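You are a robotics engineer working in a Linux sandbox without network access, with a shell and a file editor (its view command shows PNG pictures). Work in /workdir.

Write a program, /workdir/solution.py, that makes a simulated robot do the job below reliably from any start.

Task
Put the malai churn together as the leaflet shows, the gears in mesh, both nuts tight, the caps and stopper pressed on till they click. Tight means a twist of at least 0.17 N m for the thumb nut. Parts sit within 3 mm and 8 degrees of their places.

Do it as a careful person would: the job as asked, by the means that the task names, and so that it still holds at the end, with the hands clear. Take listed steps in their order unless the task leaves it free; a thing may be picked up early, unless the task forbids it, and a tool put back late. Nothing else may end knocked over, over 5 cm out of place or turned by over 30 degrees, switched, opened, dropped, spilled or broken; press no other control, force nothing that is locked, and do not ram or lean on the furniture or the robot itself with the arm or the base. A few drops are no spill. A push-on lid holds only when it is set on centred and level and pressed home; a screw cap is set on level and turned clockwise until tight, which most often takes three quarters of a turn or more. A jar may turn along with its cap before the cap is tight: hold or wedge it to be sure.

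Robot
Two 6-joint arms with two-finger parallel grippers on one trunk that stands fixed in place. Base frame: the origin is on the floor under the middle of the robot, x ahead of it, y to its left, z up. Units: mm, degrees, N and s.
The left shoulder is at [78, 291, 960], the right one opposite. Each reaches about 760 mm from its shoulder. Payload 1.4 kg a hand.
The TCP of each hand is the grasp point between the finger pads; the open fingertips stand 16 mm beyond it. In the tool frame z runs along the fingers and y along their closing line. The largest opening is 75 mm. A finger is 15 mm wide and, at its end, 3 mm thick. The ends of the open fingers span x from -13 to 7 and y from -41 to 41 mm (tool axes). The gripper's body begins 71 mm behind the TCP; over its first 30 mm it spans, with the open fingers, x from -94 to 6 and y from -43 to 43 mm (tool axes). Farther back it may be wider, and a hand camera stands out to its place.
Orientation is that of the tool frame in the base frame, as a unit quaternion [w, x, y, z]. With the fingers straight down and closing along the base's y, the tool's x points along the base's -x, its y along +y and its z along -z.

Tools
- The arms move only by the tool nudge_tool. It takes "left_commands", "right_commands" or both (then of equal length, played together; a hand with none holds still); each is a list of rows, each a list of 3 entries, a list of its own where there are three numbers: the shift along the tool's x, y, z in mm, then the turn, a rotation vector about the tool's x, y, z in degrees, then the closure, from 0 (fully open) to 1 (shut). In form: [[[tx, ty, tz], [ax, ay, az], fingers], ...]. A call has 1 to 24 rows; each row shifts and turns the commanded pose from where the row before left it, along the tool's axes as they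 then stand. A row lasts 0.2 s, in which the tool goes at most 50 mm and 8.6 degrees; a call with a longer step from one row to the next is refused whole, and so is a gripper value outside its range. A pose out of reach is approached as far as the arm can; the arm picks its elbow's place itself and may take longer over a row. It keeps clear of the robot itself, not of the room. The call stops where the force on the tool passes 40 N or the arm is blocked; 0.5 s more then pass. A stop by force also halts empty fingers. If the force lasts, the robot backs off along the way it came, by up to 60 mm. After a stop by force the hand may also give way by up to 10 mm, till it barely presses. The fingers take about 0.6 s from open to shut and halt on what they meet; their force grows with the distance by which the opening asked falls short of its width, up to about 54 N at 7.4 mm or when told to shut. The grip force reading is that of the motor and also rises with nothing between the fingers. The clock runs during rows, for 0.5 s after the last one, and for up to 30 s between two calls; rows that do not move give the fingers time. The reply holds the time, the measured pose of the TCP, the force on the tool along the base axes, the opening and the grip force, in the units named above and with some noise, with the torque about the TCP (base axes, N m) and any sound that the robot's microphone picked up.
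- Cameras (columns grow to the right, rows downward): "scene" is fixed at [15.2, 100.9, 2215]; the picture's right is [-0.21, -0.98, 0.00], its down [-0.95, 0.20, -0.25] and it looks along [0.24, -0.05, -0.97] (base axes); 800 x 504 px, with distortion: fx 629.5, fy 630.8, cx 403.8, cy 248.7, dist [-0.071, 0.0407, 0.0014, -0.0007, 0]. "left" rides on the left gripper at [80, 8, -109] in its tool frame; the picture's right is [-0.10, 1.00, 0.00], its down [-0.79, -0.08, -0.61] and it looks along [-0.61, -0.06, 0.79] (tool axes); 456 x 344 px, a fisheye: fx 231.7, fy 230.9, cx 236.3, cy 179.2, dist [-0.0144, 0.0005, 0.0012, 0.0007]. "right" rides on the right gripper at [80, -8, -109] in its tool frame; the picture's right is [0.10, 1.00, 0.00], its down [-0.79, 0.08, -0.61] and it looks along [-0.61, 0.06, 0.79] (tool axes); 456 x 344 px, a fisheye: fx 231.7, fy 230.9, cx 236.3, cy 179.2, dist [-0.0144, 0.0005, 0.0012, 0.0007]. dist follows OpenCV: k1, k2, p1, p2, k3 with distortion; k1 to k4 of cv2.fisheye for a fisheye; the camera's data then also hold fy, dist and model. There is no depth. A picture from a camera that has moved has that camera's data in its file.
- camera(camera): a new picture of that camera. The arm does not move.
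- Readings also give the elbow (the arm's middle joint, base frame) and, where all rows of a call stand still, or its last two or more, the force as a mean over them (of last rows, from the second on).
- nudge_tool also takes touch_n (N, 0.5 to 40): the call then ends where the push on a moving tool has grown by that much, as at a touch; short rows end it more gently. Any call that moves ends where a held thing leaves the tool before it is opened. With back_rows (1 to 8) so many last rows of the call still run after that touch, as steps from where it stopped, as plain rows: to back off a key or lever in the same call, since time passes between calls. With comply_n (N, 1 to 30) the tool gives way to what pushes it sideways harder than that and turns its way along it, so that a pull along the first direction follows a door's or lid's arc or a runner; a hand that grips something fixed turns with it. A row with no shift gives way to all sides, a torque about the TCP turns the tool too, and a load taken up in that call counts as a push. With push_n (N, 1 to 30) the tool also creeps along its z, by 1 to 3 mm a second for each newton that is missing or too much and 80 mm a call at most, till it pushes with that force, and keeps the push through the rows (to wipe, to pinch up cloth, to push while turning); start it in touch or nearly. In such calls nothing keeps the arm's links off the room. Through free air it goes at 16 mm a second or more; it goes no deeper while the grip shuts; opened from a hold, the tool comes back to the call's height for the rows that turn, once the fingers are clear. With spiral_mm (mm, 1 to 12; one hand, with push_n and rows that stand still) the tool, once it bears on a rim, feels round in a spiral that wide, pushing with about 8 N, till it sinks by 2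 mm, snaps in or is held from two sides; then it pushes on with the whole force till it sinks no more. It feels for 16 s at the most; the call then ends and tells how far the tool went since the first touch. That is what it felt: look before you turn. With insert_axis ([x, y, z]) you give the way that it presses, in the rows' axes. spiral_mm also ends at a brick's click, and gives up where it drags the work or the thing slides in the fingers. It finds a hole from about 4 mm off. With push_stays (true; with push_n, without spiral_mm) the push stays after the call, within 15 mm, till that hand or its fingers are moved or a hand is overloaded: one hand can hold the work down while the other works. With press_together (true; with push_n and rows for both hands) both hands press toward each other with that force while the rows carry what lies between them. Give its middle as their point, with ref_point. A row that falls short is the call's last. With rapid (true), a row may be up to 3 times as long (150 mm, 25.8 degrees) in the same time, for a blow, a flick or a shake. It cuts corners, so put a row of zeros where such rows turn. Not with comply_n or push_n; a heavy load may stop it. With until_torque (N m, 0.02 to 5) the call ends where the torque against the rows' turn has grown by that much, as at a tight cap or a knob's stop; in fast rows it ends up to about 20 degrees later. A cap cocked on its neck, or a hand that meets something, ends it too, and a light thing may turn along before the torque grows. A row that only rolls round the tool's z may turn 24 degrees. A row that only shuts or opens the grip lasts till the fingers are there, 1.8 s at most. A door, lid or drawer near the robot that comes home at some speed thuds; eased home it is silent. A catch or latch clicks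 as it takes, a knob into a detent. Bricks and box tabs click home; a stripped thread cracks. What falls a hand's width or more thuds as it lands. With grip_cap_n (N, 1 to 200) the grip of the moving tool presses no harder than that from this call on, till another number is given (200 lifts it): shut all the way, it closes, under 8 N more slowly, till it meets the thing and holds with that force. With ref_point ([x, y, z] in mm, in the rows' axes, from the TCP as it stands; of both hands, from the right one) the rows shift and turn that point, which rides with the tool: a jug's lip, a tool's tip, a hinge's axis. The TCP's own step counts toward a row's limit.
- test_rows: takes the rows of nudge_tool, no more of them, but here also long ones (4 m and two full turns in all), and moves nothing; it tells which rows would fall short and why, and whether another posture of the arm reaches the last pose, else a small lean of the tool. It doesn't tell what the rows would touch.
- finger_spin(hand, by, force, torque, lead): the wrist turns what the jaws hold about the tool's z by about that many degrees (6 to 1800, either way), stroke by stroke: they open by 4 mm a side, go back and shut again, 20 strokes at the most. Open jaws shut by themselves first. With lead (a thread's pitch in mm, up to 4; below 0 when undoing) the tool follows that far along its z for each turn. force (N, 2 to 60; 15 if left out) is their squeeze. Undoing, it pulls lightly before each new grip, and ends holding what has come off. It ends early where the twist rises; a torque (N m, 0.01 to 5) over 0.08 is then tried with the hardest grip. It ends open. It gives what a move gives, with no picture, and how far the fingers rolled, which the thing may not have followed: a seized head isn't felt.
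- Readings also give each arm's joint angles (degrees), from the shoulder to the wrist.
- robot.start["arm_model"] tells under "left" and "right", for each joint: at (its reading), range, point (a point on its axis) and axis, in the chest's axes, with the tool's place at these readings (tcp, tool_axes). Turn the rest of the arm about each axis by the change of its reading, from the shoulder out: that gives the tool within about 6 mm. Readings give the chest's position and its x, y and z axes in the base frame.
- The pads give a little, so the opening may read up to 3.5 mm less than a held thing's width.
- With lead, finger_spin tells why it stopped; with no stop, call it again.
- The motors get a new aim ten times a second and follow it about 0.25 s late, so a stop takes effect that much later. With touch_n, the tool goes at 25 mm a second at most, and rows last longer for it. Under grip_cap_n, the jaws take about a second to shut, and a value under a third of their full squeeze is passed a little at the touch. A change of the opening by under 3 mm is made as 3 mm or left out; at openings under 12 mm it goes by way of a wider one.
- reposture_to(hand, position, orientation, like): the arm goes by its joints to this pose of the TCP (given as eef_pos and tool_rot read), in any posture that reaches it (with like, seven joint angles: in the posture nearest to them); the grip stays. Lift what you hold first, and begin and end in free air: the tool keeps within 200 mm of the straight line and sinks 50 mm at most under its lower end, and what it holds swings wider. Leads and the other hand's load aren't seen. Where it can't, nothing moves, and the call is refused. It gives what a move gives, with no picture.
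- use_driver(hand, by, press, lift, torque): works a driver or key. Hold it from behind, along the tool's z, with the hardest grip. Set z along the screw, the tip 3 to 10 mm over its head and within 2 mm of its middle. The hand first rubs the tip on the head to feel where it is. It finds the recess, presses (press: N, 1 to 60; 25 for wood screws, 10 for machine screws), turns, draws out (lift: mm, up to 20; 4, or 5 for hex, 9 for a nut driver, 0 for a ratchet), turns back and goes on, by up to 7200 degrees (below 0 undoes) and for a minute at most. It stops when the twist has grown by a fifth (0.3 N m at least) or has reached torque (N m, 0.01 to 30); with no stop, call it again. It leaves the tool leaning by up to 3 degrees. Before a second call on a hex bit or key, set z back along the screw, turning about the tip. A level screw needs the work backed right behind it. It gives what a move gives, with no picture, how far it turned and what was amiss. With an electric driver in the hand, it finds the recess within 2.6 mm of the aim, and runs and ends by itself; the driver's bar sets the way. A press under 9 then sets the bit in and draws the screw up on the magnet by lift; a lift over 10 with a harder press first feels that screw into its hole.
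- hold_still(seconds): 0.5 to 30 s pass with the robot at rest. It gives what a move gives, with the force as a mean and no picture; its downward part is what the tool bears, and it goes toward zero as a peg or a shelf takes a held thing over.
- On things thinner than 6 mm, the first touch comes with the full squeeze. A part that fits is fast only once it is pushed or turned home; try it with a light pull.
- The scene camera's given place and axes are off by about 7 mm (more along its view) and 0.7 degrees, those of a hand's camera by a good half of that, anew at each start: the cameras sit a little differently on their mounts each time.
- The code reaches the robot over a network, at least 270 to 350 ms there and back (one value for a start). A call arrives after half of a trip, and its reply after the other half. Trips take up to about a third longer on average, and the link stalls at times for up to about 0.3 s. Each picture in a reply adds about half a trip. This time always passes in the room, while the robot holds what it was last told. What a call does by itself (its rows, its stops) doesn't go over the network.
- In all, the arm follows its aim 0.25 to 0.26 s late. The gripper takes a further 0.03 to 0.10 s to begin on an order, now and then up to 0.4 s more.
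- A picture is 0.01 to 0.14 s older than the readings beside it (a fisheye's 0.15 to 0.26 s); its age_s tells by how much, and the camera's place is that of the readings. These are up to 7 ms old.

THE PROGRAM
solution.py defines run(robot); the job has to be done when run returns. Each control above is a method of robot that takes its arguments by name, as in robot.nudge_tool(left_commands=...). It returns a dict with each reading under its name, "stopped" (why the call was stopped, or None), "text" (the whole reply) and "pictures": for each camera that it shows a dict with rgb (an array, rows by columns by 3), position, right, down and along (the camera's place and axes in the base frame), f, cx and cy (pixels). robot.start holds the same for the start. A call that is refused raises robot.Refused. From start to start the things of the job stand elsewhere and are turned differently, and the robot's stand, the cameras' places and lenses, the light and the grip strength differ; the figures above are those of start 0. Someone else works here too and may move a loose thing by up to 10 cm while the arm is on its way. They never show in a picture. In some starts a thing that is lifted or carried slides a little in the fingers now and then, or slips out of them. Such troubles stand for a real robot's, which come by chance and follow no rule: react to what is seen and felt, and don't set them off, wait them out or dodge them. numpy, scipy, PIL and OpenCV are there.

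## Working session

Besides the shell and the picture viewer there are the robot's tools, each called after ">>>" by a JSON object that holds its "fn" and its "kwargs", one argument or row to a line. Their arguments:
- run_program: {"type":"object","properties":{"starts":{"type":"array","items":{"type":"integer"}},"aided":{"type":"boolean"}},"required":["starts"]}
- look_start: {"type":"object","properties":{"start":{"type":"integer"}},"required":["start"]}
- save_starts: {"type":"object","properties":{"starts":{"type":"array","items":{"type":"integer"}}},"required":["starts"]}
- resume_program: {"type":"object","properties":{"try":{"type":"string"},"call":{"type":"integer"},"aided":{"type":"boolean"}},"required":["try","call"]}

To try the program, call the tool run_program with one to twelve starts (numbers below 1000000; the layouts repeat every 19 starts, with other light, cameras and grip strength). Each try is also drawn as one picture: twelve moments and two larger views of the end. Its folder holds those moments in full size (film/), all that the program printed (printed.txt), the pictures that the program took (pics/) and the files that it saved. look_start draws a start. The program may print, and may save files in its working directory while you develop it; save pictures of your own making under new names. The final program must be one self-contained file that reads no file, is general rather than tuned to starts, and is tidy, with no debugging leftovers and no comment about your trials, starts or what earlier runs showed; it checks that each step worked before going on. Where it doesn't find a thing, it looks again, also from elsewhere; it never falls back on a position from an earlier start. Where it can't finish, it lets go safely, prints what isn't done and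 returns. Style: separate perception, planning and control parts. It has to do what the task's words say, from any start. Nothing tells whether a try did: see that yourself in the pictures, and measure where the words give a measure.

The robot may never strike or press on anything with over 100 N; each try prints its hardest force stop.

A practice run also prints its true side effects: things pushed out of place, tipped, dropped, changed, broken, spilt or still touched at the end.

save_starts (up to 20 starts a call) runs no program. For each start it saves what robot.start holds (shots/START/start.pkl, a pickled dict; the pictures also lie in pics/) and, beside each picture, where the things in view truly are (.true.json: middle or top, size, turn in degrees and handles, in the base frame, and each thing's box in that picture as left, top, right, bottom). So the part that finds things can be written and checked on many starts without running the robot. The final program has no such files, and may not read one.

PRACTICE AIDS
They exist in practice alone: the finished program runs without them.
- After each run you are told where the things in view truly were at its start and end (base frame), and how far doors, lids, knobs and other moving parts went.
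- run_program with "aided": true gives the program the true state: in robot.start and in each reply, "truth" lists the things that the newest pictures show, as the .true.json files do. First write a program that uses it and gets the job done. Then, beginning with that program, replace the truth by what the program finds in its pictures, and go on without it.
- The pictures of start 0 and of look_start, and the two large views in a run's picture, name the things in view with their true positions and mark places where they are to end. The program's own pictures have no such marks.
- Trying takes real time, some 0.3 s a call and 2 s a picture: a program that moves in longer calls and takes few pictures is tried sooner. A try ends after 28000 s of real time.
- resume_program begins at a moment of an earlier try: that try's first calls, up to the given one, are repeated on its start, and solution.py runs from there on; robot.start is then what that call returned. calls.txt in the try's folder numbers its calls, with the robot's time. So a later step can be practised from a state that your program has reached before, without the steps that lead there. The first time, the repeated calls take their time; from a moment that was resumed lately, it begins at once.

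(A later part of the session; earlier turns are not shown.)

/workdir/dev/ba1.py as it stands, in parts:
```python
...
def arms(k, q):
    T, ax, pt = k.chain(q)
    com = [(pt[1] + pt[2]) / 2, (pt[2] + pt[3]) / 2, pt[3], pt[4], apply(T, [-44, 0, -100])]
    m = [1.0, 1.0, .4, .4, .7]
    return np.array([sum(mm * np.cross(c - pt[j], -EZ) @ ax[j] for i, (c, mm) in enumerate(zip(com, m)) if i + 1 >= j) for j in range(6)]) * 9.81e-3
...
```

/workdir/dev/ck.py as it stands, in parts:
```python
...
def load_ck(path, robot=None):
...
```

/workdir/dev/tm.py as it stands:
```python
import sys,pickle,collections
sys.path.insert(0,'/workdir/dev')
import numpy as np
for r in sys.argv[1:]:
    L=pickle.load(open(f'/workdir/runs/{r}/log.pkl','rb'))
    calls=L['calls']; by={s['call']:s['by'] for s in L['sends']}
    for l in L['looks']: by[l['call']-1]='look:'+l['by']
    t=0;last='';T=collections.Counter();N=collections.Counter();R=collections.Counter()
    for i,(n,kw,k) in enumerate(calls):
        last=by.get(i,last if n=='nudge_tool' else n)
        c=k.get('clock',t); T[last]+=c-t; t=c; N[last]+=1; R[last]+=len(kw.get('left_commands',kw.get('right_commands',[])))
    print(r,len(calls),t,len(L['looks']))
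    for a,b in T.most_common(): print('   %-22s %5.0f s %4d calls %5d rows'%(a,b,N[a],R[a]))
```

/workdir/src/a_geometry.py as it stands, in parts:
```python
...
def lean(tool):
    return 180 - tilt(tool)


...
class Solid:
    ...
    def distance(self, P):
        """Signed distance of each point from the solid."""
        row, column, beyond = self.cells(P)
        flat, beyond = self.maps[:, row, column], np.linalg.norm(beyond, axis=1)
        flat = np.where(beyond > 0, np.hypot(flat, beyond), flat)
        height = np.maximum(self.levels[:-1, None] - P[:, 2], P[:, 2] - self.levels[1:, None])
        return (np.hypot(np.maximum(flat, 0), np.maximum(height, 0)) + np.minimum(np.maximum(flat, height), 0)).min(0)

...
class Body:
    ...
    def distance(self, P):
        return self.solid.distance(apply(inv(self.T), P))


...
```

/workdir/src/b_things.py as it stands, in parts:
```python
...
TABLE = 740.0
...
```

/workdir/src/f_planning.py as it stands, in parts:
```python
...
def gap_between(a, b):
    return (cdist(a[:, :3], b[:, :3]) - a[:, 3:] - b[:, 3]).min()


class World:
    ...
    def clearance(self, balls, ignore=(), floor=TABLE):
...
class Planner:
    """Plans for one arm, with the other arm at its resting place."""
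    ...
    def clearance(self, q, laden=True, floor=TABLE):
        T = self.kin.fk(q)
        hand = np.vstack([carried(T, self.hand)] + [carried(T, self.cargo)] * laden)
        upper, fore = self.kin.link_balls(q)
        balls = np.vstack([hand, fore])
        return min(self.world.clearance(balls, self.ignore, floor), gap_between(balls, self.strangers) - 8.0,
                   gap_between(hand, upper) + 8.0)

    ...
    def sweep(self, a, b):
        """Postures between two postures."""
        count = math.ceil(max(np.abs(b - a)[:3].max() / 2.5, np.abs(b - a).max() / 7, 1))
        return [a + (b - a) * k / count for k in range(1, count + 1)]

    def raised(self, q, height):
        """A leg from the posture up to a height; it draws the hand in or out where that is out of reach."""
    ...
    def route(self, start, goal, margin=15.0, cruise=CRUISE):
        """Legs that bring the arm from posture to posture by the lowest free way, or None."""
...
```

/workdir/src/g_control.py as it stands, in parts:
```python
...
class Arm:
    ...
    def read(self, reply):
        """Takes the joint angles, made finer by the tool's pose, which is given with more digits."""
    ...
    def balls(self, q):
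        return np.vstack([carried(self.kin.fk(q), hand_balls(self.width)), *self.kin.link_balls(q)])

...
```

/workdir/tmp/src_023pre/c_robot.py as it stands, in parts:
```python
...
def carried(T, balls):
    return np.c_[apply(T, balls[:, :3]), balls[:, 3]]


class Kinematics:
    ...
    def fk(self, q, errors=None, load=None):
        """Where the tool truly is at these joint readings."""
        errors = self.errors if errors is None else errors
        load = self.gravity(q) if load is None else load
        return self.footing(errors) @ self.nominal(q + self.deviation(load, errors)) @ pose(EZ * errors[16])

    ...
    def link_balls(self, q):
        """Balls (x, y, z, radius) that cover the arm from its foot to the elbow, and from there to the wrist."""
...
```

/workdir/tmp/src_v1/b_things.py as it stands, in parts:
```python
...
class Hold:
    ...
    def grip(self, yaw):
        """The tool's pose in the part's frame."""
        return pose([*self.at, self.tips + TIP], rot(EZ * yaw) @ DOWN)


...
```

View /workdir/runs/023_start1/film.png

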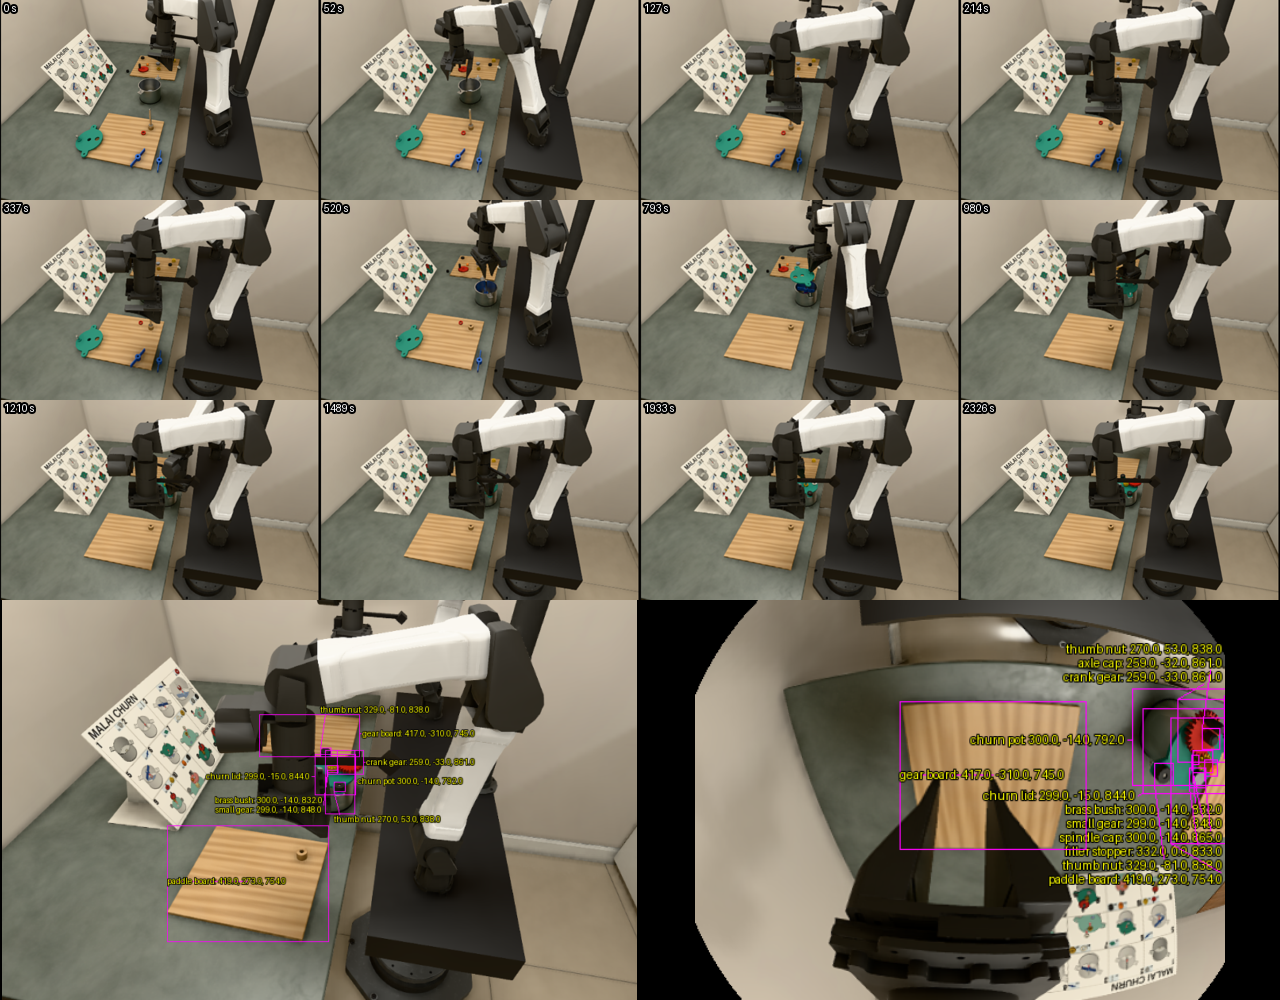

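```bash
cd /workdir; cat dev/ck.py; cat dev/off.py; python3 dev/tm.py 023_start1 | head -40
```

```text
# ---- checkpoints ----
import pickle, zlib, io, os, glob
def picture_file(d, v):
    fs = sorted((f for f in glob.glob(getattr(v, 'folder', d) + '/pics/*.png') if not f.split('/')[-1].startswith('000')), key=lambda f: int(f.split('/')[-1].split('_')[0]))
    v.folder = getattr(v, 'folder', d); return fs[v.index]
def _named():
    d = {('S', k): v for k, v in SOLIDS.items()}; d.update({('S', 'SLAB'): SLAB, ('S', 'BOARD'): BOARD, ('S', 'LEAFLET'): LEAFLET})
    d.update({('P', k): v for k, v in enumerate(LEAFLET_STEPS)})
    d.update({('C', k): v for k, v in globals().items() if isinstance(v, type) and v.__module__ == Body.__module__})
    return d
def _new(c): return c.__new__(c)
def save_ck(obj, path):
    ids = {id(v): k for k, v in _named().items()}; ids[id(_new)] = ('F', '_new')
    class P(pickle.Pickler):
        def persistent_id(s, o):
            if type(o).__name__ in ('Logged', 'FakeRobot'): return ('R', 0)
            return ids.get(id(o))
        def reducer_override(s, o):
            if id(type(o)) in ids and not isinstance(o, (type, Exception)):
                st = dict(o.__dict__)
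                if isinstance(o, View): st['light'] = None
                return _new, (type(o),), st
            return NotImplemented
    f = io.BytesIO(); P(f).dump(obj); open(path, 'wb').write(zlib.compress(f.getvalue(), 1))
def load_ck(path, robot=None):
    d = _named(); d[('R', 0)] = robot; made = []
    def new(c): o = c.__new__(c); made.append(o); return o
    d[('F', '_new')] = new
    class U(pickle.Unpickler):
        def persistent_load(s, k): return d[tuple(k)]
    obj = U(io.BytesIO(zlib.decompress(open(path, 'rb').read()))).load()
    for o in made:
        if isinstance(o, View): o.rgb = cv2.imread(picture_file(os.path.dirname(path), o))[..., ::-1].copy(); o.light = cv2.GaussianBlur(LINEAR[o.rgb], (0, 0), 0.6)
    return obj
"""offline loader: exec src, give fake arms and views from a logged run"""
import glob, pickle, sys, os, time, json
def log(*a): print(*a)
def truth(p): return ''
def ck(j): return ''
for f in sorted(glob.glob('/workdir/src/*.py')): exec(compile(open(f).read(), f, 'exec'))
exec(open('/workdir/dev/ck.py').read())
np.set_printoptions(precision=2, suppress=True, linewidth=190)
class FakeRobot:
    def __init__(s, start): s.start = start
def load_run(path):
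    path = glob.glob(f'/workdir/runs/{path}*')[0] if not os.path.isdir(path) else path
    L = pickle.load(open(path + '/log.pkl', 'rb')); L['path'] = path
    files = sorted((f for f in glob.glob(path + '/pics/*.png') if not f.split('/')[-1].startswith('000')), key=lambda f: int(f.split('/')[-1].split('_')[0]))
    for lk, f in zip(L['looks'][::-1], files[::-1]): lk['file'] = f; assert lk['hand'] in f
    L['rig'] = Rig(FakeRobot(L['start']))
    return L
def view_of(L, lk, keep=False):
    arm = L['rig'].arms[HANDS.index(lk['hand'])]
    pic = dict(L['calls'][lk['call'] - 1][2]['pictures'][lk['hand']])
    pic['rgb'] = cv2.imread(lk['file'])[..., ::-1].copy()
    arm.q, arm.width = lk['q'], lk['width']
    arm.mount = lk['mount']
    if not keep and len(lk['errors']) == 17: arm.kin.errors = lk['errors']
    v = View(pic, arm, lk['strangers']); v.tag, v.call, v.rgb = lk['tag'], lk['call'], pic['rgb']
    return v
def sheet(ims, cols, name, scale=1):
    h = max(i.shape[0] for i in ims); w = max(i.shape[1] for i in ims)
    rows = -(-len(ims) // cols); S = np.zeros((rows * h, cols * w, 3), np.uint8)
    for k, i in enumerate(ims): S[k // cols * h:k // cols * h + i.shape[0], k % cols * w:k % cols * w + i.shape[1]] = i
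    if scale != 1: S = cv2.resize(S, None, fx=scale, fy=scale, interpolation=cv2.INTER_AREA if scale < 1 else cv2.INTER_CUBIC)
    cv2.imwrite('/workdir/tmp/' + name + '.png', S[..., ::-1])
def zoom(v, centre, half, size=300, bodies=(), others=(), text=None, gain=1.0, extra=()):
    """crop round a 3d point; half in mm"""
    c = v.project(np.array(centre, float)); hp = half * v.focal[0] / np.linalg.norm(centre - v.T[:3, 3]); k = size / 2 / hp
    M = np.array([[k, 0, size / 2 - k * c[0]], [0, k, size / 2 - k * c[1]]])
    im = cv2.warpAffine(v.rgb, M, (size, size), flags=cv2.INTER_CUBIC)
    if gain != 1: im = (255 * (im / 255.) ** (1 / gain)).astype(np.uint8)
    for b in bodies:
        e = edges_of(b, v, [o for o in others if o is not b])
        if e is not None:
            for p in e.uv * k + M[:, 2]: cv2.circle(im, tuple(np.rint(p * 16).astype(int).tolist()), 10, (0, 255, 0), -1, cv2.LINE_AA, 4)
    for P, col in extra:
        for p in v.project(np.atleast_2d(P)) * k + M[:, 2]: cv2.circle(im, tuple(np.rint(p * 16).astype(int).tolist()), 14, col, -1, cv2.LINE_AA, 4)
    if text: cv2.putText(im, text, (3, 13), cv2.FONT_HERSHEY_SIMPLEX, .42, (255, 0, 255), 1, cv2.LINE_AA)
    return im
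def truth_of(L):
    T={}
    for r in [L['start']]+[c[2] for c in L['calls']]:
        seen={}
        for t in r.get('truth') or []: seen.setdefault(t['name'],[]).append(t)
        for k,v in seen.items(): T.setdefault(k,v)
    return T
def overlay(v, bodies, k=2):
    im = cv2.resize(v.rgb, None, fx=k, fy=k, interpolation=cv2.INTER_CUBIC)
    for b in bodies:
        e = edges_of(b, v, [o for o in bodies if o is not b])
        if e is not None:
            for p in (e.uv + .5) * k - .5: cv2.circle(im, tuple(np.rint(p * 16).astype(int).tolist()), 12, (255, 0, 255), -1, cv2.LINE_AA, 4)
    return im
def dataset(pattern='01[23]_*', recal=False):
    out=[]
    for path in sorted(glob.glob('/workdir/runs/'+pattern)):
        L=load_run(path); arms=L['rig'].arms
        al=[view_of(L,lk) for lk in L['looks'] if lk['tag']!='mount']; vs=[v for v in al if v.tag=='survey']
        if recal or not os.path.exists(path+'/cal.pkl'):
            boards=[find_board([v for v in vs if v.arm is arm],side)[1] for arm,side in zip(arms,(1,-1))]
            for views,rs in ((vs,(25,18,12,8,5,3,3,2,2)),(al,(5,3,3,2,2,2))):
                for v in al: v.locate()
                calibrate(arms,views,boards,boards,rs)
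            pickle.dump(dict(errors=[a.kin.errors for a in arms],boards=[b.T for b in boards]),open(path+'/cal.pkl','wb'))
        c=pickle.load(open(path+'/cal.pkl','rb'))
        for a,e in zip(arms,c['errors']): a.kin.errors=e.copy()
        for v in al: v.locate()
        L['views']=al; L['boards']=[Body('board',BOARD,t) for t in c['boards']]; L['n']=int(path.split('start')[-1])
        L['parts']=[t for t in L['start']['truth'] if 'board' not in t['name'] and 'leaf' not in t['name']]
        out.append(L)
    return out
def near_views(L, c, dmax=215):
    c=np.array(c,float); vs=[v for v in L['views'] if np.linalg.norm(v.T[:3,3]-c)<dmax and v.shows(v.project(c+np.array([[0,0,0],[12,0,0],[-12,0,0],[0,12,0],[0,-12,0]]))).all()]
    return sorted(vs,key=lambda v:np.linalg.norm(v.T[:3,3]-c))
AB = {'churn pot':'pot','churn spindle':'spindle','churn paddle':'paddle','paddle spacer':'spacer','churn lid':'lid','brass bush':'bush','small gear':'gear','thrust ring':'ring','crank gear':'crank','axle cap':'axle cap','spindle cap':'spindle cap','filler stopper':'stopper','thumb nut':'nut'}
def load_world(n):
    d=pickle.load(open(f'/workdir/tmp/w{n}.pkl','rb')); W=World(); W.front,W.wall=d['front'],d['wall']
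    W.fixtures.append(Body('leaflet',LEAFLET,d['leaf'])); W.boards=[Body('board',BOARD,T) for T in d['boards']]
    for name,T,flat in d['parts']: b=Body(name,SOLIDS[name],T); b.flat=flat; W.parts.append(b)
    rig=Rig(FakeRobot(d['start']))
    for a,e,m in zip(rig.arms,d['errors'],d['mounts']): a.kin.errors=e; a.mount=m; a.q=a.home; a.width=40
    return W,rig.arms
def why(pl,T,away=None):
    away = -30 * T[:3, 2] if away is None else away
    for nm,d,lim in (('at',0*EZ,-1.2),('near',5*unit(away),1),('high',away,1)):
        q=pl.kin.ik(shifted(T,d))
        if q is None:
            q=pl.kin.ik(shifted(T,d),-4)
            return nm+' ik '+('far' if q is None else 'j%d'%(1+np.argmin(np.minimum(q-pl.kin.limits[:,0],pl.kin.limits[:,1]-q))))
        if pl.clearance(q,False)<lim:
            hand=carried(pl.kin.fk(q),pl.hand); upper,fore=pl.kin.link_balls(q); balls=np.vstack([hand,fore])
            c=[((b.distance(balls[:,:3])-balls[:,3]).min(),b.name) for b in pl.world.bodies if b not in pl.ignore]+[((balls[:,2]-balls[:,3]).min()-TABLE,'table'),((balls[:,1]-balls[:,3]).min()-pl.world.wall-10,'wall'),(gap_between(balls,pl.strangers)-8,'other'),(gap_between(hand,upper)+8,'self')]
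            return nm+' '+min(c)[1]
    return 'ok'
023_start1 1163 2325.6 245
   follow                  1469 s  384 calls  4760 rows
   trim                     154 s  105 calls   210 rows
   dip                      138 s   67 calls   315 rows
   relax                    129 s  113 calls   113 rows
   wring                    122 s   70 calls   280 rows
   open_to                  103 s   75 calls    75 rows
   shut                      97 s   48 calls    48 rows
   reposture_to              60 s   38 calls     0 rows
   press                     27 s   12 calls    78 rows
   wiggle                    26 s    6 calls    90 rows
   look:get_bearings          0 s    6 calls     0 rows
   look:survey                0 s   32 calls     0 rows
   look:look_at               0 s   57 calls     0 rows
   look:pick                  0 s   38 calls     0 rows
   look:watch                 0 s   59 calls     0 rows
   look:bring_pot             0 s    1 calls     0 rows
   look:mount                 0 s   15 calls     0 rows
   look:enter                 0 s    3 calls     0 rows
   look:insert                0 s    1 calls     0 rows
   look:screw                 0 s    4 calls     0 rows
   look:take_nut              0 s   29 calls     0 rows
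```

```bash
cd /workdir && cat src/c_robot.py
```

```text
# ======================================================================================================
# Models: the robot
# ======================================================================================================

HANDS = ("left", "right")
REAL_JOINTS = [0, 1, 3, 4, 5, 6]
SQUARE = np.array([0.0, 0.0, 90.0, 90.0, 90.0, 0.0])  # the posture in which all axes lie along the base's
OPEN = 75.0

# A finger, level by level from its tip: z, far x, near x, inner y and outer y (y from the pad).
FINGER = np.array([
    [16, -5.5, 5.6, 0.0, 2.9], [12, -9.4, 6.0, 0.0, 3.5], [6, -14.3, 5.9, 0.0, 4.6], [-2, -21.5, 5.8, 0.2, 6.1],
    [-12, -30.6, 6.0, 0.8, 7.7], [-22, -39.0, 6.0, 1.3, 11.8], [-32, -48.4, 6.0, 2.0, 16.0],
    [-42, -58.4, 6.0, 2.8, 20.3], [-50, -74.0, 6.0, 3.0, 23.2], [-56, -92.0, 6.0, 3.0, 24.5],
    [-80, -92.0, 6.0, 3.0, 28.0]])


def finger_balls():
    balls, z = [], TIP - 1.3
    while z > -66:
        far, near, inner, outer = (np.interp(-z, -FINGER[:, 0], FINGER[:, k]) for k in range(1, 5))
        r = (outer - inner) / 2
        count = math.ceil((near - far - 2 * r) / (1.3 * r)) + 1
        balls += [[x, inner + r, z, 1.15 * r] for x in np.linspace(far + r, near - r, count)]
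        z -= 1.3 * r
    return np.array(balls)


FINGER_BALLS = finger_balls()
PALM_BALLS = np.array([[x, y, -88, 20] for x in (-80, -56, -32, -8) for y in (-30, -10, 10, 30)]
                      + [[-44, 0, z, 36] for z in (-110, -140, -170)]
                      + [[x, 0, -118, 18] for x in (0, 20, 40, 60)] + [[80, 0, -116, 28]], float)


def hand_balls(width):
    """Balls (x, y, z, radius) that cover the hand, in the tool frame."""
    finger = FINGER_BALLS + [0, width / 2, 0, 0]
    return np.vstack([finger, finger * [1, -1, 1, 1], PALM_BALLS])


def carried(T, balls):
    return np.c_[apply(T, balls[:, :3]), balls[:, 3]]


class Kinematics:
    """One arm. Its errors: six joint offsets, four joints' give under gravity, its foot's pose, its hand's length."""

    USUAL_ERRORS = np.array([0, 0.1, 0.15, 0, 0, 0, 0.06, -0.12, 0.32, 0.1, -2.5, -0.5, -3.4, 0, -0.95, 0, -3.0])
    ERROR_SPREAD = np.array([0.7, 0.6, 0.5, 2.6, 2.4, 2.6, 0.02, 0.04, 0.08, 0.1, 14, 5, 4, 0.2, 0.3, 0.1, 1.0])
    ZEROED_AT = np.array([0.0, 30.0, 95.0, 54.0, 90.0, 0.0])  # in this posture the TCP is read almost truly
    MASSES = np.array([1.0, 1.0, 0.4, 0.4, 0.7])

    def __init__(self, model, chest):
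        self.limits = np.array(model["range"])[REAL_JOINTS]
        self.zero = np.array(model["at"])[REAL_JOINTS]
        self.axes = unit(np.array(model["axis"])[REAL_JOINTS])
        self.points = np.array(model["point"])[REAL_JOINTS] + chest
        self.tool = pose(model["tcp"] + chest, Rotation.from_matrix(np.array(model["tool_axes"]).T).as_matrix())
        self.tool, axes, self.points = self.chain(SQUARE)
        self.axes, self.zero = np.round(axes), SQUARE
        self.foot = self.points[0]
        self.wrist = np.array([self.points[5, 0], self.foot[1], self.points[4, 2]])
        self.errors = self.USUAL_ERRORS.copy()
        slopes = self.slopes(self.ZEROED_AT, np.eye(4))[:3]
        self.weight = np.diag(self.ERROR_SPREAD ** -2.0) + slopes.T @ slopes / 1.2 ** 2

    def chain(self, q):
        """The tool's pose as the robot reads it, and each joint's axis and a point on it."""
        R, p = np.eye(3), np.zeros(3)
        axes, points = np.empty((6, 3)), np.empty((6, 3))
        for j, angle in enumerate(q - self.zero):
            axes[j], points[j] = R @ self.axes[j], R @ self.points[j] + p
            R = R @ rot(self.axes[j] * angle)
            p = points[j] - R @ self.points[j]
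        return pose(p, R) @ self.tool, axes, points

    def nominal(self, q):
        return self.chain(q)[0]

    def jacobian(self, q, point=(0, 0, 0)):
        """Shift of a point of the tool, and turn of the tool, for a degree of each joint."""
        T, axes, points = self.chain(q)
        return np.vstack([np.radians(np.cross(axes, apply(T, point) - points)).T, axes.T])

    def gravity(self, q):
        """The torque of the arm's own weight about each joint, in N m."""
        T, axes, p = self.chain(q)
        centres = np.array([(p[1] + p[2]) / 2, (p[2] + p[3]) / 2, p[3], p[4], apply(T, [-44, 0, -100])])
        beyond = np.triu(np.ones((6, 5)), -1) * self.MASSES
        arm = beyond @ centres - beyond.sum(1)[:, None] * p
        return (arm[:, 0] * axes[:, 1] - arm[:, 1] * axes[:, 0]) * 9.81e-3

    def deviation(self, load, errors):
        return errors[:6] + np.concatenate([[0], errors[6:10], [0]]) * load

    def footing(self, errors):
        return nudged(pose(self.foot), errors[10:16]) @ pose(-self.foot)

    def fk(self, q, errors=None, load=None):
        """Where the tool truly is at these joint readings."""
        errors = self.errors if errors is None else errors
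        load = self.gravity(q) if load is None else load
        return self.footing(errors) @ self.nominal(q + self.deviation(load, errors)) @ pose(EZ * errors[16])

    def slopes(self, q, frame):
        """How a frame on the tool moves for a unit of each of the errors."""
        load = self.gravity(q)
        at = self.fk(q, load=load) @ frame
        moved = [self.fk(q, self.errors + 0.05 * e, load) @ frame for e in np.eye(len(self.errors))]
        return np.array([difference(T, at) for T in moved]).T / 0.05

    def ik(self, T, margin=5.0):
        """The joint readings that truly bring the tool to T, or None."""
        M = inv(self.footing(self.errors)) @ T @ inv(self.tool @ pose(EZ * self.errors[16]))
        w = apply(M, self.wrist) - self.foot
        azimuth = math.atan2(w[1], w[0])
        R = rot(-EZ * math.degrees(azimuth)) @ M[:3, :3]
        pitch, side, roll = math.atan2(R[0, 2], R[2, 2]), -math.asin(R[1, 2]), math.atan2(R[1, 0], R[1, 1])
        flat = lambda v: complex(v[0], -v[2])
        upper, fore = flat(self.points[2] - self.points[1]), flat(self.points[3] - self.points[2])
        span = (complex(math.hypot(w[0], w[1]), -w[2]) - flat(self.points[1] - self.foot)
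                - flat(self.wrist - self.points[3]) * np.exp(1j * pitch))
        stretch = (abs(span) ** 2 - abs(upper) ** 2 - abs(fore) ** 2) / (2 * abs(upper) * abs(fore))
        if abs(stretch) > math.cos(math.radians(15 + 3 * margin)):
            return None
        elbow = math.acos(stretch) - np.angle(fore / upper)
        shoulder = np.angle(span / (upper + fore * np.exp(1j * elbow)))
        turns = np.degrees([azimuth, shoulder, elbow, pitch - shoulder - elbow, side, roll])
        q = SQUARE + self.axes.sum(1) * wrap(turns)
        q = q - self.deviation(self.gravity(q), self.errors)
        return q if np.all((q > self.limits[:, 0] + margin) & (q < self.limits[:, 1] - margin)) else None

    def link_balls(self, q):
        """Balls (x, y, z, radius) that cover the arm from its foot to the elbow, and from there to the wrist."""
        _, axes, p = self.chain(q + self.errors[:6])
        wrist = p[4] + axes[4] * ((p[5] - p[4]) @ axes[4])
        upper = [[*p[0], 60]] + [[*(p[1] + (p[2] - p[1]) * t), 55] for t in (0, 0.2, 0.4, 0.6)]
        fore = [[*(p[2] + (p[3] - p[2]) * t), 55] for t in (0, 0.25, 0.5, 0.75, 1)]
        fore += [[*wrist, 42], [*(p[4] + 35 * axes[4]), 48], [*((p[3] + p[4]) / 2), 48]]
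        return [carried(self.footing(self.errors), np.array(balls)) for balls in (upper, fore)]
```

```bash
cd /workdir && cat > dev/r1.py <<'EOF'
exec(open('/workdir/dev/off.py').read())
job=load_ck('/workdir/runs/023_start17/ck_306.pkl'); W=job.world; arm=job.rig.arms[0]
pl=Planner(W,arm); print(arm.q, arm.T[:3,3], lean(arm.T), arm.kin.limits.T, pl.clearance(arm.q))
def parts(pl,q,floor=TABLE):
    T=pl.kin.fk(q); hand=np.vstack([carried(T,pl.hand),carried(T,pl.cargo)]); upper,fore=pl.kin.link_balls(q); balls=np.vstack([hand,fore])
    c=[((b.distance(balls[:,:3])-balls[:,3]).min(),b.name) for b in pl.world.bodies if b not in pl.ignore]+[((balls[:,2]-balls[:,3]).min()-floor,'table'),((balls[:,1]-balls[:,3]).min()-pl.world.wall-10,'wall'),(gap_between(balls,pl.strangers)-8,'other'),(gap_between(hand,upper)+8,'self')]
    return min(c)
print(parts(pl,arm.q))
for h in (25,50,80,110,140,180):
    up=pl.raised(arm.q,arm.T[2,3]+h); print(h, up and (pl.kin.fk(up[-1])[:3,3], up[-1].round(), min(parts(pl,q) for q in up), min(parts(pl,q) for q in pl.sweep(up[-1],arm.home))))
print(arm.held.T, arm.held.grip.T)
print(pl.route(arm.q,arm.home,8.0) is None)
EOF
python3 dev/r1.py; sed -n '/^\[288/,/^\[306/p' runs/023_start17/log.txt | cut -c1-200; grep -n "Grip\|PINCHES\|ACROSS" src/b_things.py; sed -n '/^class Grip/,$p' src/b_things.py
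```

```text
[-45.46  45.91 105.39  68.5   91.53  -5.27] [190.11 444.49 796.43] 38.83027586278399 [[-148.  -88.    2.  -88.    2. -118.]
 [ 173.  118.  175.   88.  178.  118.]] 21.875243480676723
(np.float64(21.875243480676723), 'slab')
25 (array([190.15, 444.53, 821.44]), array([-45.,  42., 105.,  73.,  91.,  -5.]), (np.float64(24.9652018206408), 'slab'), (np.float64(5.920818601291359), 'slab'))
50 (array([190.14, 444.52, 846.44]), array([-45.,  38., 104.,  77.,  91.,  -5.]), (np.float64(-0.03802543793494806), 'slab'), (np.float64(-6.501121874802493), 'slab'))
80 (array([190.14, 444.52, 876.44]), array([-45.,  35., 103.,  82.,  91.,  -5.]), (np.float64(-12.0), 'slab'), (np.float64(-12.0), 'slab'))
110 (array([184.78, 438.56, 906.44]), array([-45.,  30., 103.,  87.,  91.,  -5.]), (np.float64(-18.0), 'slab'), (np.float64(-6.9693599354307025), 'slab'))
140 (array([136.6 , 385.06, 936.43]), array([-44.,  13., 120.,  88.,  91.,  -4.]), (np.float64(-25.81732362908292), 'slab'), (np.float64(5.50911268205742), 'self'))
180 None
[[-0.75 -0.19  0.63 -8.62]
 [-0.24  0.97  0.   -0.16]
 [-0.61 -0.15 -0.77 18.06]
 [ 0.    0.    0.    1.  ]] [[-0.74 -0.26 -0.62  4.35]
 [-0.2   0.97 -0.17  1.16]
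 [ 0.64  0.   -0.77 17.36]
 [ 0.    0.    0.    1.  ]]
True
[288 31s]  pot 0.72 [-0.62  0.36 -0.58  0.02  0.03  0.13] [288.5   51.5  740.09]
[288 31s]  spindle yaw -156.9 top [  0.05  -0.26 126.4 ]
[288 31s] CHECK spacer 1 0.42 0.46 [-0.12  0.  ] [ 0.45  0.46  1.74  5.19 -3.   -0.1 ] TRUE [289.0, 53.0, 793.0] yaw -150 tilt 2 err [ 0.1 -1.8 -0. ]
[288 31s] PLACED spacer  TRUE [289.0, 53.0, 793.0] yaw -150 tilt 2 err [ 0.1 -1.8 -0. ]
[288 31s] ===== paddle ck_288 rss 286 wall 414
[288 32s] RESTAGE paddle tilt 0 -> 5 score 10.6 [405.07 239.21 743.81] cost 0.0 graze 0.0
[289 32s]  regained [ 0.07 -0.   -0.02 -0.21 -0.05  0.02]
[292 32s] confirm paddle borne 0.54 alike 0.73 [-0.34 -0.62 -0.02 -0.24 -0.14 -0.36] TRUE [188.0, 441.0, 759.0] yaw 28 tilt 0 err [-2.1  0.1  0. ]
[293 32s]  at [-0.74 -1.38  4.41 -0.27  0.03 -0.25] lean 40 left [-46.  51. 104.  66.  92.  -5.]
[295 32s]    trim [3.78 3.49] [-1.87 -0.12 -0.1 ] [-0.52 -0.02 -0.07] [ 0.1  -0.04  0.03] [1.81 1.56 1.2 ]
[296 32s]    trim [2.5  2.71] [-1.32  0.04  0.04] [0.03 0.05 0.08] [-0.12 -0.01 -0.01] [1.81 1.56 1.2 ]
[297 32s]    trim [2.85 2.4 ] [-1.33 -0.16 -0.13] [ 0.   -0.01 -0.08] [ 0.04 -0.   -0.01] [1.81 1.56 1.2 ]
[298 32s]    trim [2.73 2.42] [-1.31 -0.11 -0.1 ] [-0.    0.06  0.09] [0.06 0.   0.  ] [1.81 1.56 1.2 ]
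[299 32s]    trim [2.65 2.49] [-1.31 -0.07 -0.06] [-0.02 -0.    0.02] [-0.13  0.01 -0.  ] [1.81 1.56 1.2 ]
[300 32s]    trim [2.93 2.22] [-1.31 -0.23 -0.2 ] [-0.02 -0.22  0.02] [ 0.45  0.03 -0.03] [1.81 1.56 1.2 ]
[301 32s]    trim [1.26 3.6 ] [-1.23  0.69  0.59] [-0.08  0.29 -0.01] [ 0.12 -0.04  0.04] [1.81 1.57 1.2 ]
[304 32s]  closed [ 0.09  0.19  2.09  0.26 -0.37 -0.12] 20.4 21.8
[305 32s]  taken 0.46 [-0.03 -0.17  0.04  0.83  0.32 -0.52] off grip [-0.9  -0.16  1.87  0.93  0.79 -0.7 ] TRUE [187.0, 441.0, 759.0] yaw 31 tilt 0 err [-1.1 -0.   0.1]
[306 33s] TROUBLE there is no free way for the left arm ck_306 rss 286
96:class Grip:
106:    """Grips round the upright line through at, plumb or slanting, with the fingertips at the height tips."""
111:        grips.append(Grip(pose(pinch - R @ [offset, 0, TIP - reach], R), pinch, width, slack, abs(slant) / 5))
116:    """Grips that pinch a point along one of the closing lines, with the fingertips past it by one of the reaches."""
124:                    yield Grip(pose(pinch + R @ [-offset, 0, reach - TIP], R), pinch, width, cost=cost)
131:ACROSS_PADDLE = (0, 180, 15, -15, 165, 195, 30, -30, 150, 210)
132:ACROSS_BLADE = [rot(EX * skew) @ EZ for skew in (0, 180, 18, -18, 162, 198)]
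135:    "paddle": from_above(21.8, 7.0, 3, yaws=ACROSS_PADDLE),
147:PINCHES = {
151:    "paddle": [(21.8, (0, 0, 12), turned_about_z(EY, ACROSS_PADDLE)), (18.3, (25, 0, 9.15), ACROSS_BLADE, (7, 4), (0,)),
152:               (18.3, (-25, 0, 9.15), ACROSS_BLADE, (7, 4), (0,))],
class Grip:
    """A way to hold a part: the tool's pose T in the part's frame, the pinched point and the part's width there.

    The tool may end up higher by slack."""

    def __init__(self, T, pinch, width, slack=1.0, cost=0.0):
        self.T, self.pinch, self.width, self.slack, self.cost = T, np.array(pinch, float), width, slack, cost


def from_above(width, tips, slack=2.0, at=(0, 0), yaws=ANY_YAW):
    """Grips round the upright line through at, plumb or slanting, with the fingertips at the height tips."""
    grips, pinch = [], np.array([*at, tips + 4])
    for slant, yaw in itertools.product(SLANTS, yaws):
        R, offset = rot(EZ * yaw) @ rot(-EY * slant) @ DOWN, slant / 10
        reach = (4 - (5.6 - abs(offset)) * abs(R[2, 0])) / -R[2, 2]
        grips.append(Grip(pose(pinch - R @ [offset, 0, TIP - reach], R), pinch, width, slack, abs(slant) / 5))
    return grips


def from_any_side(width, pinch, closings=None, reaches=(9, 6, 3), offsets=(0, 3, -3, -6)):
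    """Grips that pinch a point along one of the closing lines, with the fingertips past it by one of the reaches."""
    for closing in np.c_[circle(1, n=24), np.zeros(24)] if closings is None else closings:
        for angle in range(0, 360, 10):
            z = rot(closing * angle) @ (EX if closing[2] else -EZ)
            R = np.array([np.cross(closing, z), closing, z]).T
            for reach, offset in itertools.product(reaches, offsets):
                if offset >= -3 - 0.9 * reach:
                    cost = (9 - reach + abs(offset)) / 3 + 8 * abs(closing[1] * closing[2])
                    yield Grip(pose(pinch + R @ [-offset, 0, reach - TIP], R), pinch, width, cost=cost)


def turned_about_z(axis, yaws):
    return [rot(EZ * yaw) @ axis for yaw in yaws]


ACROSS_PADDLE = (0, 180, 15, -15, 165, 195, 30, -30, 150, 210)
ACROSS_BLADE = [rot(EX * skew) @ EZ for skew in (0, 180, 18, -18, 162, 198)]
UPRIGHT_GRIPS = {
    "spindle": from_above(8.1, 88.0, 4, yaws=range(0, 360, 60)),
    "paddle": from_above(21.8, 7.0, 3, yaws=ACROSS_PADDLE),
    "spacer": from_above(19.7, 1.0),
    "lid": from_above(9.8, 15.0, at=(0, AXLE)),
    "ring": from_above(22.7, 0.0, 0.5),
    "bush": from_above(23.6, 8.0, 1.7),
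    "stopper": from_above(26.0, 8.5),
    "nut": from_above(25.1, 5.0, 2.5),
    "crank": from_above(14.8, 18.0, 3, (0, HANDLE)),
    "gear": from_above(18.4, 11.5, 1.5),
    "spindle cap": from_above(15.9, 3.5),
    "axle cap": from_above(18.2, 3.5),
}
PINCHES = {
    "pot": [(4.5, (55.4 * c, 55.4 * s, 76), turned_about_z(np.array([c, s, 0]), (0, 180)), (9,), (0,))
            for c, s in circle(1, n=12) if abs(s) > 0.6],
    "spindle": [(8.1, (0, 0, 100), turned_about_z(EY, range(0, 360, 60)))],
    "paddle": [(21.8, (0, 0, 12), turned_about_z(EY, ACROSS_PADDLE)), (18.3, (25, 0, 9.15), ACROSS_BLADE, (7, 4), (0,)),
               (18.3, (-25, 0, 9.15), ACROSS_BLADE, (7, 4), (0,))],
    "spacer": [(19.7, (0, 0, 4))],
    "lid": [(9.8, (0, AXLE, 24))],
    "ring": [(22.7, (0, 0, 2), None, (6, 3, 1.5))],
    "bush": [(23.6, (0, 0, 10))],
    "stopper": [(26.0, (0, 0, 11))],
    "nut": [(25.1, (0, 0, 9.7))],
    "crank": [(14.8, (0, HANDLE, 27))],
    "gear": [(28.0, (0, 0, 5.5))],
    "spindle cap": [(15.9, (0, 0, 7))],
    "axle cap": [(18.2, (0, 0, 7))],
}


class Place:
    """Where a part goes: onto its host at xy and the height z, turned by one of the yaws.

    It gets there through mouths, each a host, the height of its top and how near to aim at it, and is let go drop
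    above its seat. Then it may have to be pressed or screwed home."""

    def __init__(self, name, host, xy, z, mouths, yaws=ANY_YAW, drop=0.0, home=None):
        self.name, self.host, self.xy, self.z, self.mouths = name, host, xy, z, mouths
        self.yaws, self.drop, self.home, self.pressed = yaws, drop, home, home in ("push", "click")


MIDDLE = (0, 0)
IN_POT, ON_STUDS, ON_SPINDLE = ("pot", SOCKET_TOP, 0.5), ("pot", STUD_TOP, 0.6), ("spindle", SPINDLE_TOP, 0.8)
IN_LID, ON_AXLE = ("lid", LID_TOP, 0.45), ("lid", AXLE_TOP, 0.7)
LEAFLET_STEPS = [
    Place("spindle", "pot", MIDDLE, SOCKET_TOP - COLLAR, [IN_POT], (30, 210)),
    Place("paddle", "spindle", MIDDLE, 24.7, [ON_SPINDLE], (-30, 150), 12),
    Place("spacer", "spindle", MIDDLE, 43.0, [ON_SPINDLE], drop=6),
    Place("paddle", "spindle", MIDDLE, 51.0, [ON_SPINDLE], (30, 210), 4),
    Place("lid", "pot", MIDDLE, RIM, [ON_SPINDLE, ON_STUDS], (0, 180)),
    Place("ring", "lid", (0, AXLE), BOSS_TOP, [ON_AXLE], drop=4),
    Place("bush", "lid", MIDDLE, LID_TOP - 6.2, [ON_SPINDLE, IN_LID], home="push"),
    Place("stopper", "lid", (0, FILLER), LID_TOP - 6.0, [IN_LID], home="click"),
    Place("nut", "pot", (STUD, 0), RIM + LID_TOP, [ON_STUDS], drop=6, home="screw"),
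    Place("nut", "pot", (-STUD, 0), RIM + LID_TOP, [ON_STUDS], drop=6, home="screw"),
    Place("crank", "lid", (0, AXLE), BOSS_TOP + 4, [ON_AXLE], (0,)),
    Place("gear", "spindle", MIDDLE, 93.4, [ON_SPINDLE], range(0, 360, 60)),
    Place("spindle cap", "spindle", MIDDLE, 112.0, [ON_SPINDLE], home="click"),
    Place("axle cap", "lid", (0, AXLE), 28.2, [ON_AXLE], home="click"),
]
```

```bash
cd /workdir && sed -n '/^\[590.*=====/,/^\[989.*=====/p' runs/023_start1/log.txt | grep -v "pot \|spindle yaw\|trim\|  lid\|wring" | cut -c1-130 | awk '{ $2=""; print }' | sed 's/TRUE//; s/tilt.*//' | head -170
```

```text
[590  ===== nut ck_590 rss 313 wall 963
[590  MOUNT right score 18.5 lean 0
[593  confirm nut borne 0.49 alike 0.67 [-0.25 -0.46 0.13 0.02 -0.05 0. ]  [329.0, -334.0, 757.0] yaw 76 
[594  at [-0.44 -0.33 4.1 -0.15 0.1 0.01] lean 0 right [ -7. 28. 121. 32. 89. -3.]
[598  closed [-0.53 -0.58 1.57 0.13 0.25 -0.14] 23.0 25.1
[599  taken 0.34 [-0.44 0.09 -0.23 0.02 -0.22 -0. ] off grip [-0.21 0.09 2.12 0.05 -0.22 -0.06]  [329.0, -334.0, 75
[601  regained [-0.08 0.05 -0.03 -0.21 -0.02 -0.09]
[603  held 0.41 [-0. -0.06 -0.21 0. -0. -0. ]  [267.0, 53.0, 885.0] yaw 133 
[606  held 0.26 [-0. 0.03 -0.36 -0.01 0.01 -0. ]  [267.0, 53.0, 858.0] yaw 133 
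[606  hover gap 6.8 miss [1.53 1.67] turn [-0.21 0.01 0.02]
[611  held 0.33 [ 0.05 0.01 -0.15 -0.01 -0.07 -0. ]  [269.0, 54.0, 857.0] yaw 133 
[611  hover gap 6.7 miss [-0.26 0.21] turn [-0.55 0.54 -0.06]
[612  dip to 0.5 of 4.3 [-1.2 -0.7 2.6]
[613  dip to 0.7 of 4.3 [-2.8 -5. 2.9]
[614  dip to 6.3 of 4.3 [-2.8 -4.4 5. ]
[614  DOWN [ 0.07 0.01 0.49 -0.59 0.37 -0.05] [-2.8 -4.4 5. ]
[618  CHECK nut 1 0.36 0.38 [0.66 0. ] [-0.9 -0.13 2.37 3.48 -0.55 0.02]  [268.0, 54.0, 844.0] yaw 131 
[618  PLACED nut  [268.0, 54.0, 844.0] yaw 131 
[625  shut [ 0.34 0.27 -0.65] 23.4  [268.0, 54.0, 844.0] yaw 131 
[626  turned j6 10 drift 1.3 twist 0.10 23.0
[627  turned j6 95 drift 1.3 twist 0.08 23.0
[634  shut [ 0.48 -0.15 0.53] 24.1  [268.0, 54.0, 844.0] yaw -63 
[635  turned j6 10 drift 2.6 twist 0.09 24.1
[636  turned j6 95 drift 2.9 twist 0.13 24.1
[639  regained [ 0.02 0.01 0.02 0. -0.07 0. ]
[644  shut [0.08 0.44 0.01] 23.4  [268.0, 54.0, 843.0] yaw 99 
[645  turned j6 10 drift 2.2 twist 0.10 23.4
[646  turned j6 95 drift 2.6 twist 0.09 23.0
[653  shut [0.7 0.2 0.61] 24.1  [268.0, 54.0, 843.0] yaw -104 
[654  turned j6 10 drift 3.7 twist 0.10 24.1
[661  shut [-0.67 -0.51 0.52] 23.8  [268.0, 54.0, 843.0] yaw 147 
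[673  WRUNG 0.11 over 0.10, turned 31, height 4.2
[676  regained [ 0.01 -0.01 0.02 -0.06 0.01 0.07]
[680  shut [-0.33 -0.31 0.11] 24.1  [268.0, 54.0, 842.0] yaw 116 
[681  turned j6 10 drift 0.6 twist 0.10 24.1
[682  turned j6 95 drift 0.5 twist 0.07 24.1
[689  shut [-0.06 0.39 -0.25] 23.4  [268.0, 54.0, 842.0] yaw -82 
[690  turned j6 10 drift 1.8 twist 0.08 23.4
[691  turned j6 95 drift 1.9 twist 0.10 23.0
[698  shut [0.32 0.24 0.07] 24.1  [268.0, 54.0, 841.0] yaw 75 
[699  turned j6 11 drift 2.7 twist 0.10 24.1
[700  turned j6 95 drift 3.0 twist 0.09 24.1
[703  regained [ 0.05 0.01 0.02 -0.02 -0.05 -0.04]
[708  shut [ 0.55 0.4 -0.12] 23.8  [268.0, 54.0, 841.0] yaw -123 
[709  turned j6 11 drift 2.5 twist 0.09 23.8
[710  turned j6 95 drift 3.0 twist 0.09 23.4
[717  shut [ 0.73 0.38 -0.21] 23.8  [269.0, 54.0, 840.0] yaw 35 
[718  turned j6 10 drift 3.1 twist 0.10 23.8
[719  turned j6 95 drift 3.5 twist 0.08 23.4
[722  regained [ 0.08 -0.05 0.08 -0.14 0. -0. ]
[727  shut [ 0.69 0.17 -0.35] 24.5  [269.0, 54.0, 840.0] yaw -159 
[728  turned j6 -53 drift 1.7 twist 0.06 24.5
[729  turned j6 -17 drift 2.4 twist 0.08 24.5
[730  turned j6 20 drift 2.8 twist 0.10 24.5
[731  turned j6 56 drift 3.2 twist 0.10 24.5
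[732  turned j6 95 drift 3.0 twist 0.09 24.5
[739  shut [0.49 0.52 0. ] 22.7  [269.0, 54.0, 839.0] yaw 2 
[740  turned j6 -54 drift 1.5 twist 0.11 22.7
[741  turned j6 -17 drift 2.4 twist 0.13 22.7
[742  turned j6 20 drift 2.7 twist 0.09 22.7
[743  turned j6 56 drift 3.1 twist 0.06 22.7
[744  turned j6 95 drift 2.9 twist 0.07 22.7
[747  regained [ 0.05 -0.02 -0.01 -0.03 0.05 -0.03]
[752  shut [0.19 0.64 0.28] 24.1  [269.0, 55.0, 839.0] yaw 163 
[753  turned j6 -54 drift 1.8 twist 0.17 23.8
[759  shut [-0.46 0.43 -0.2 ] 23.0  [269.0, 55.0, 838.0] yaw 131 
[770  WRUNG 0.35 over 0.09, turned 14, height 0.2
[774  SCREWED True  [269.0, 55.0, 838.0] yaw 117 
[774  ===== nut ck_774 rss 313 wall 1516
[774  MOUNT right score 18.5 lean 0
[777  confirm nut borne 0.44 alike 0.68 [-1.19 -0.6 0.15 0. -0.05 -0. ]  [528.0, -388.0, 757.0] yaw 57 
[778  at [0.59 0.83 2.97 0.13 0.14 0.06] lean 0 right [ -7. 66. 51. 65. 89. -51.]
[782  closed [-0.87 0.71 -1.28 0.05 0.66 0.11] 23.4 25.1
[783  taken 0.30 [-0.55 -0.03 -0.08 -0. 0.04 0. ] off grip [-0.52 -0.11 -1.37 0.53 -0.38 0.19]  [527.0, -387.0, 75
[785  regained [-0.11 0.06 0.01 -0.16 -0.01 0. ]
[787  held 0.40 [-0.01 0.04 0. 0. 0.04 0. ]  [330.0, -79.0, 884.0] yaw 51 
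[790  held 0.37 [-0. 0. 0.01 -0. 0.03 0. ]  [330.0, -79.0, 857.0] yaw 51 
[790  hover gap 5.6 miss [1.72 0.71] turn [-0.11 0. -0.02]
[793  held 0.38 [ 0.01 -0.01 0.01 -0. -0. -0. ]  [331.0, -78.0, 857.0] yaw 51 
[793  hover gap 5.7 miss [0.48 0.19] turn [-0.12 0.37 -0.02]
[794  dip to 1.5 of 4.3 [-2.8 -2.6 3.2]
[795  dip to 1.9 of 4.3 [-2.7 -1.3 5.3]
[796  dip to 7.4 of 4.3 [-3.2 -1.8 5.7]
[796  DOWN [-1.32 0.51 -0.6 -0.86 1.03 0.06] [-3.2 -1.8 5.7]
[800  CHECK nut 1 0.43 0.44 [0.08 0. ] [-0.93 0.34 0.99 0.49 -2.41 -0. ]  [329.0, -79.0, 844.0] yaw 51 
[800  PLACED nut  [329.0, -79.0, 844.0] yaw 51 
[807  shut [-0.38 0.83 -1.22] 24.1  [329.0, -79.0, 844.0] yaw 51 
[808  turned j6 11 drift 0.7 twist 0.09 24.1
[809  turned j6 94 drift 0.6 twist 0.11 24.1
[817  shut [ 0.46 0.2 -0.36] 23.4  [330.0, -78.0, 844.0] yaw -147 
[818  turned j6 10 drift 2.9 twist 0.10 23.0
[819  turned j6 94 drift 3.3 twist 0.08 23.0
[822  regained [ 0.04 0.01 0.01 -0.01 -0.01 -0.1 ]
[827  shut [ 0.53 0.12 -0.43] 24.1  [330.0, -79.0, 843.0] yaw 10 
[828  turned j6 10 drift 3.0 twist 0.08 24.1
[829  turned j6 94 drift 3.6 twist 0.10 24.1
[836  shut [-0.66 -0.38 -0.18] 23.8  [330.0, -79.0, 843.0] yaw 172 
[848  WRUNG 0.13 over 0.09, turned 31, height 4.5
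[851  regained [ 0.08 0.01 -0.02 -0. 0.05 -0.01]
[856  shut [-0.51 0.5 -0.77] 24.5  [330.0, -79.0, 843.0] yaw 141 
[857  turned j6 11 drift 0.7 twist 0.11 24.5
[858  turned j6 94 drift 1.4 twist 0.10 24.1
[866  shut [-0.19 0.62 -1.02] 23.4  [330.0, -79.0, 842.0] yaw -58 
[867  turned j6 10 drift 1.5 twist 0.09 23.0
[868  turned j6 94 drift 1.3 twist 0.11 23.0
[875  shut [ 0.02 0.21 -0.85] 24.1  [330.0, -79.0, 842.0] yaw 100 
[876  turned j6 10 drift 2.9 twist 0.08 24.1
[877  turned j6 94 drift 3.1 twist 0.11 24.1
[880  regained [ 0.07 -0.02 0.03 -0.07 -0.01 -0. ]
[886  shut [0.46 0.07 0.24] 23.8  [330.0, -79.0, 841.0] yaw -99 
[887  turned j6 10 drift 2.5 twist 0.12 23.8
[888  turned j6 94 drift 2.9 twist 0.10 23.4
[895  shut [ 0.56 0. -0.45] 23.8  [330.0, -79.0, 840.0] yaw 60 
[896  turned j6 10 drift 3.4 twist 0.10 23.8
[897  turned j6 94 drift 3.7 twist 0.13 23.8
[900  regained [ 0.06 -0. 0.01 0. -0.04 0.05]
[905  shut [-0.71 0.04 0.03] 23.4  [330.0, -79.0, 840.0] yaw -136 
[917  WRUNG 0.12 over 0.10, turned 32, height 1.7
[923  shut [ 0.52 -0.21 -0.99] 24.1  [329.0, -80.0, 840.0] yaw -168 
[924  turned j6 -53 drift 1.8 twist 0.10 24.1
[925  turned j6 -16 drift 3.2 twist 0.10 23.8
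[926  turned j6 19 drift 3.9 twist 0.09 23.8
[932  shut [-0.67 -0.04 -1.42] 23.8  [330.0, -80.0, 840.0] yaw 75 
[944  WRUNG 0.13 over 0.10, turned 31, height 1.2
[947  regained [ 0.01 0. -0.01 -0.01 -0. 0. ]
[951  shut [-0.48 0.59 -0.98] 24.1  [329.0, -80.0, 839.0] yaw 43 
[952  turned j6 -53 drift 0.3 twist 0.09 24.1
[953  turned j6 -16 drift 0.4 twist 0.06 24.1
[954  turned j6 19 drift 0.7 twist 0.05 24.1
[955  turned j6 56 drift 0.8 twist 0.11 24.1
[956  turned j6 94 drift 0.7 twist 0.09 24.1
[963  shut [-0.22 0.64 -1.9 ] 23.0  [329.0, -80.0, 839.0] yaw -157 
[964  turned j6 -53 drift 0.8 twist 0.10 22.7
[965  turned j6 -16 drift 1.1 twist 0.08 22.7
[966  turned j6 19 drift 1.1 twist 0.13 22.7
[967  turned j6 54 drift 1.0 twist 0.29 22.7
[970  regained [ 0.09 -0.02 0.04 -0.03 -0.01 -0.07]
[974  shut [-0.46 -0.59 -0.61] 23.0  [330.0, -80.0, 838.0] yaw 49 
[985  WRUNG 0.38 over 0.10, turned 18, height 0.2
[989  SCREWED True  [329.0, -81.0, 838.0] yaw 37 
[989  ===== crank ck_989 rss 313 wall 2233
```

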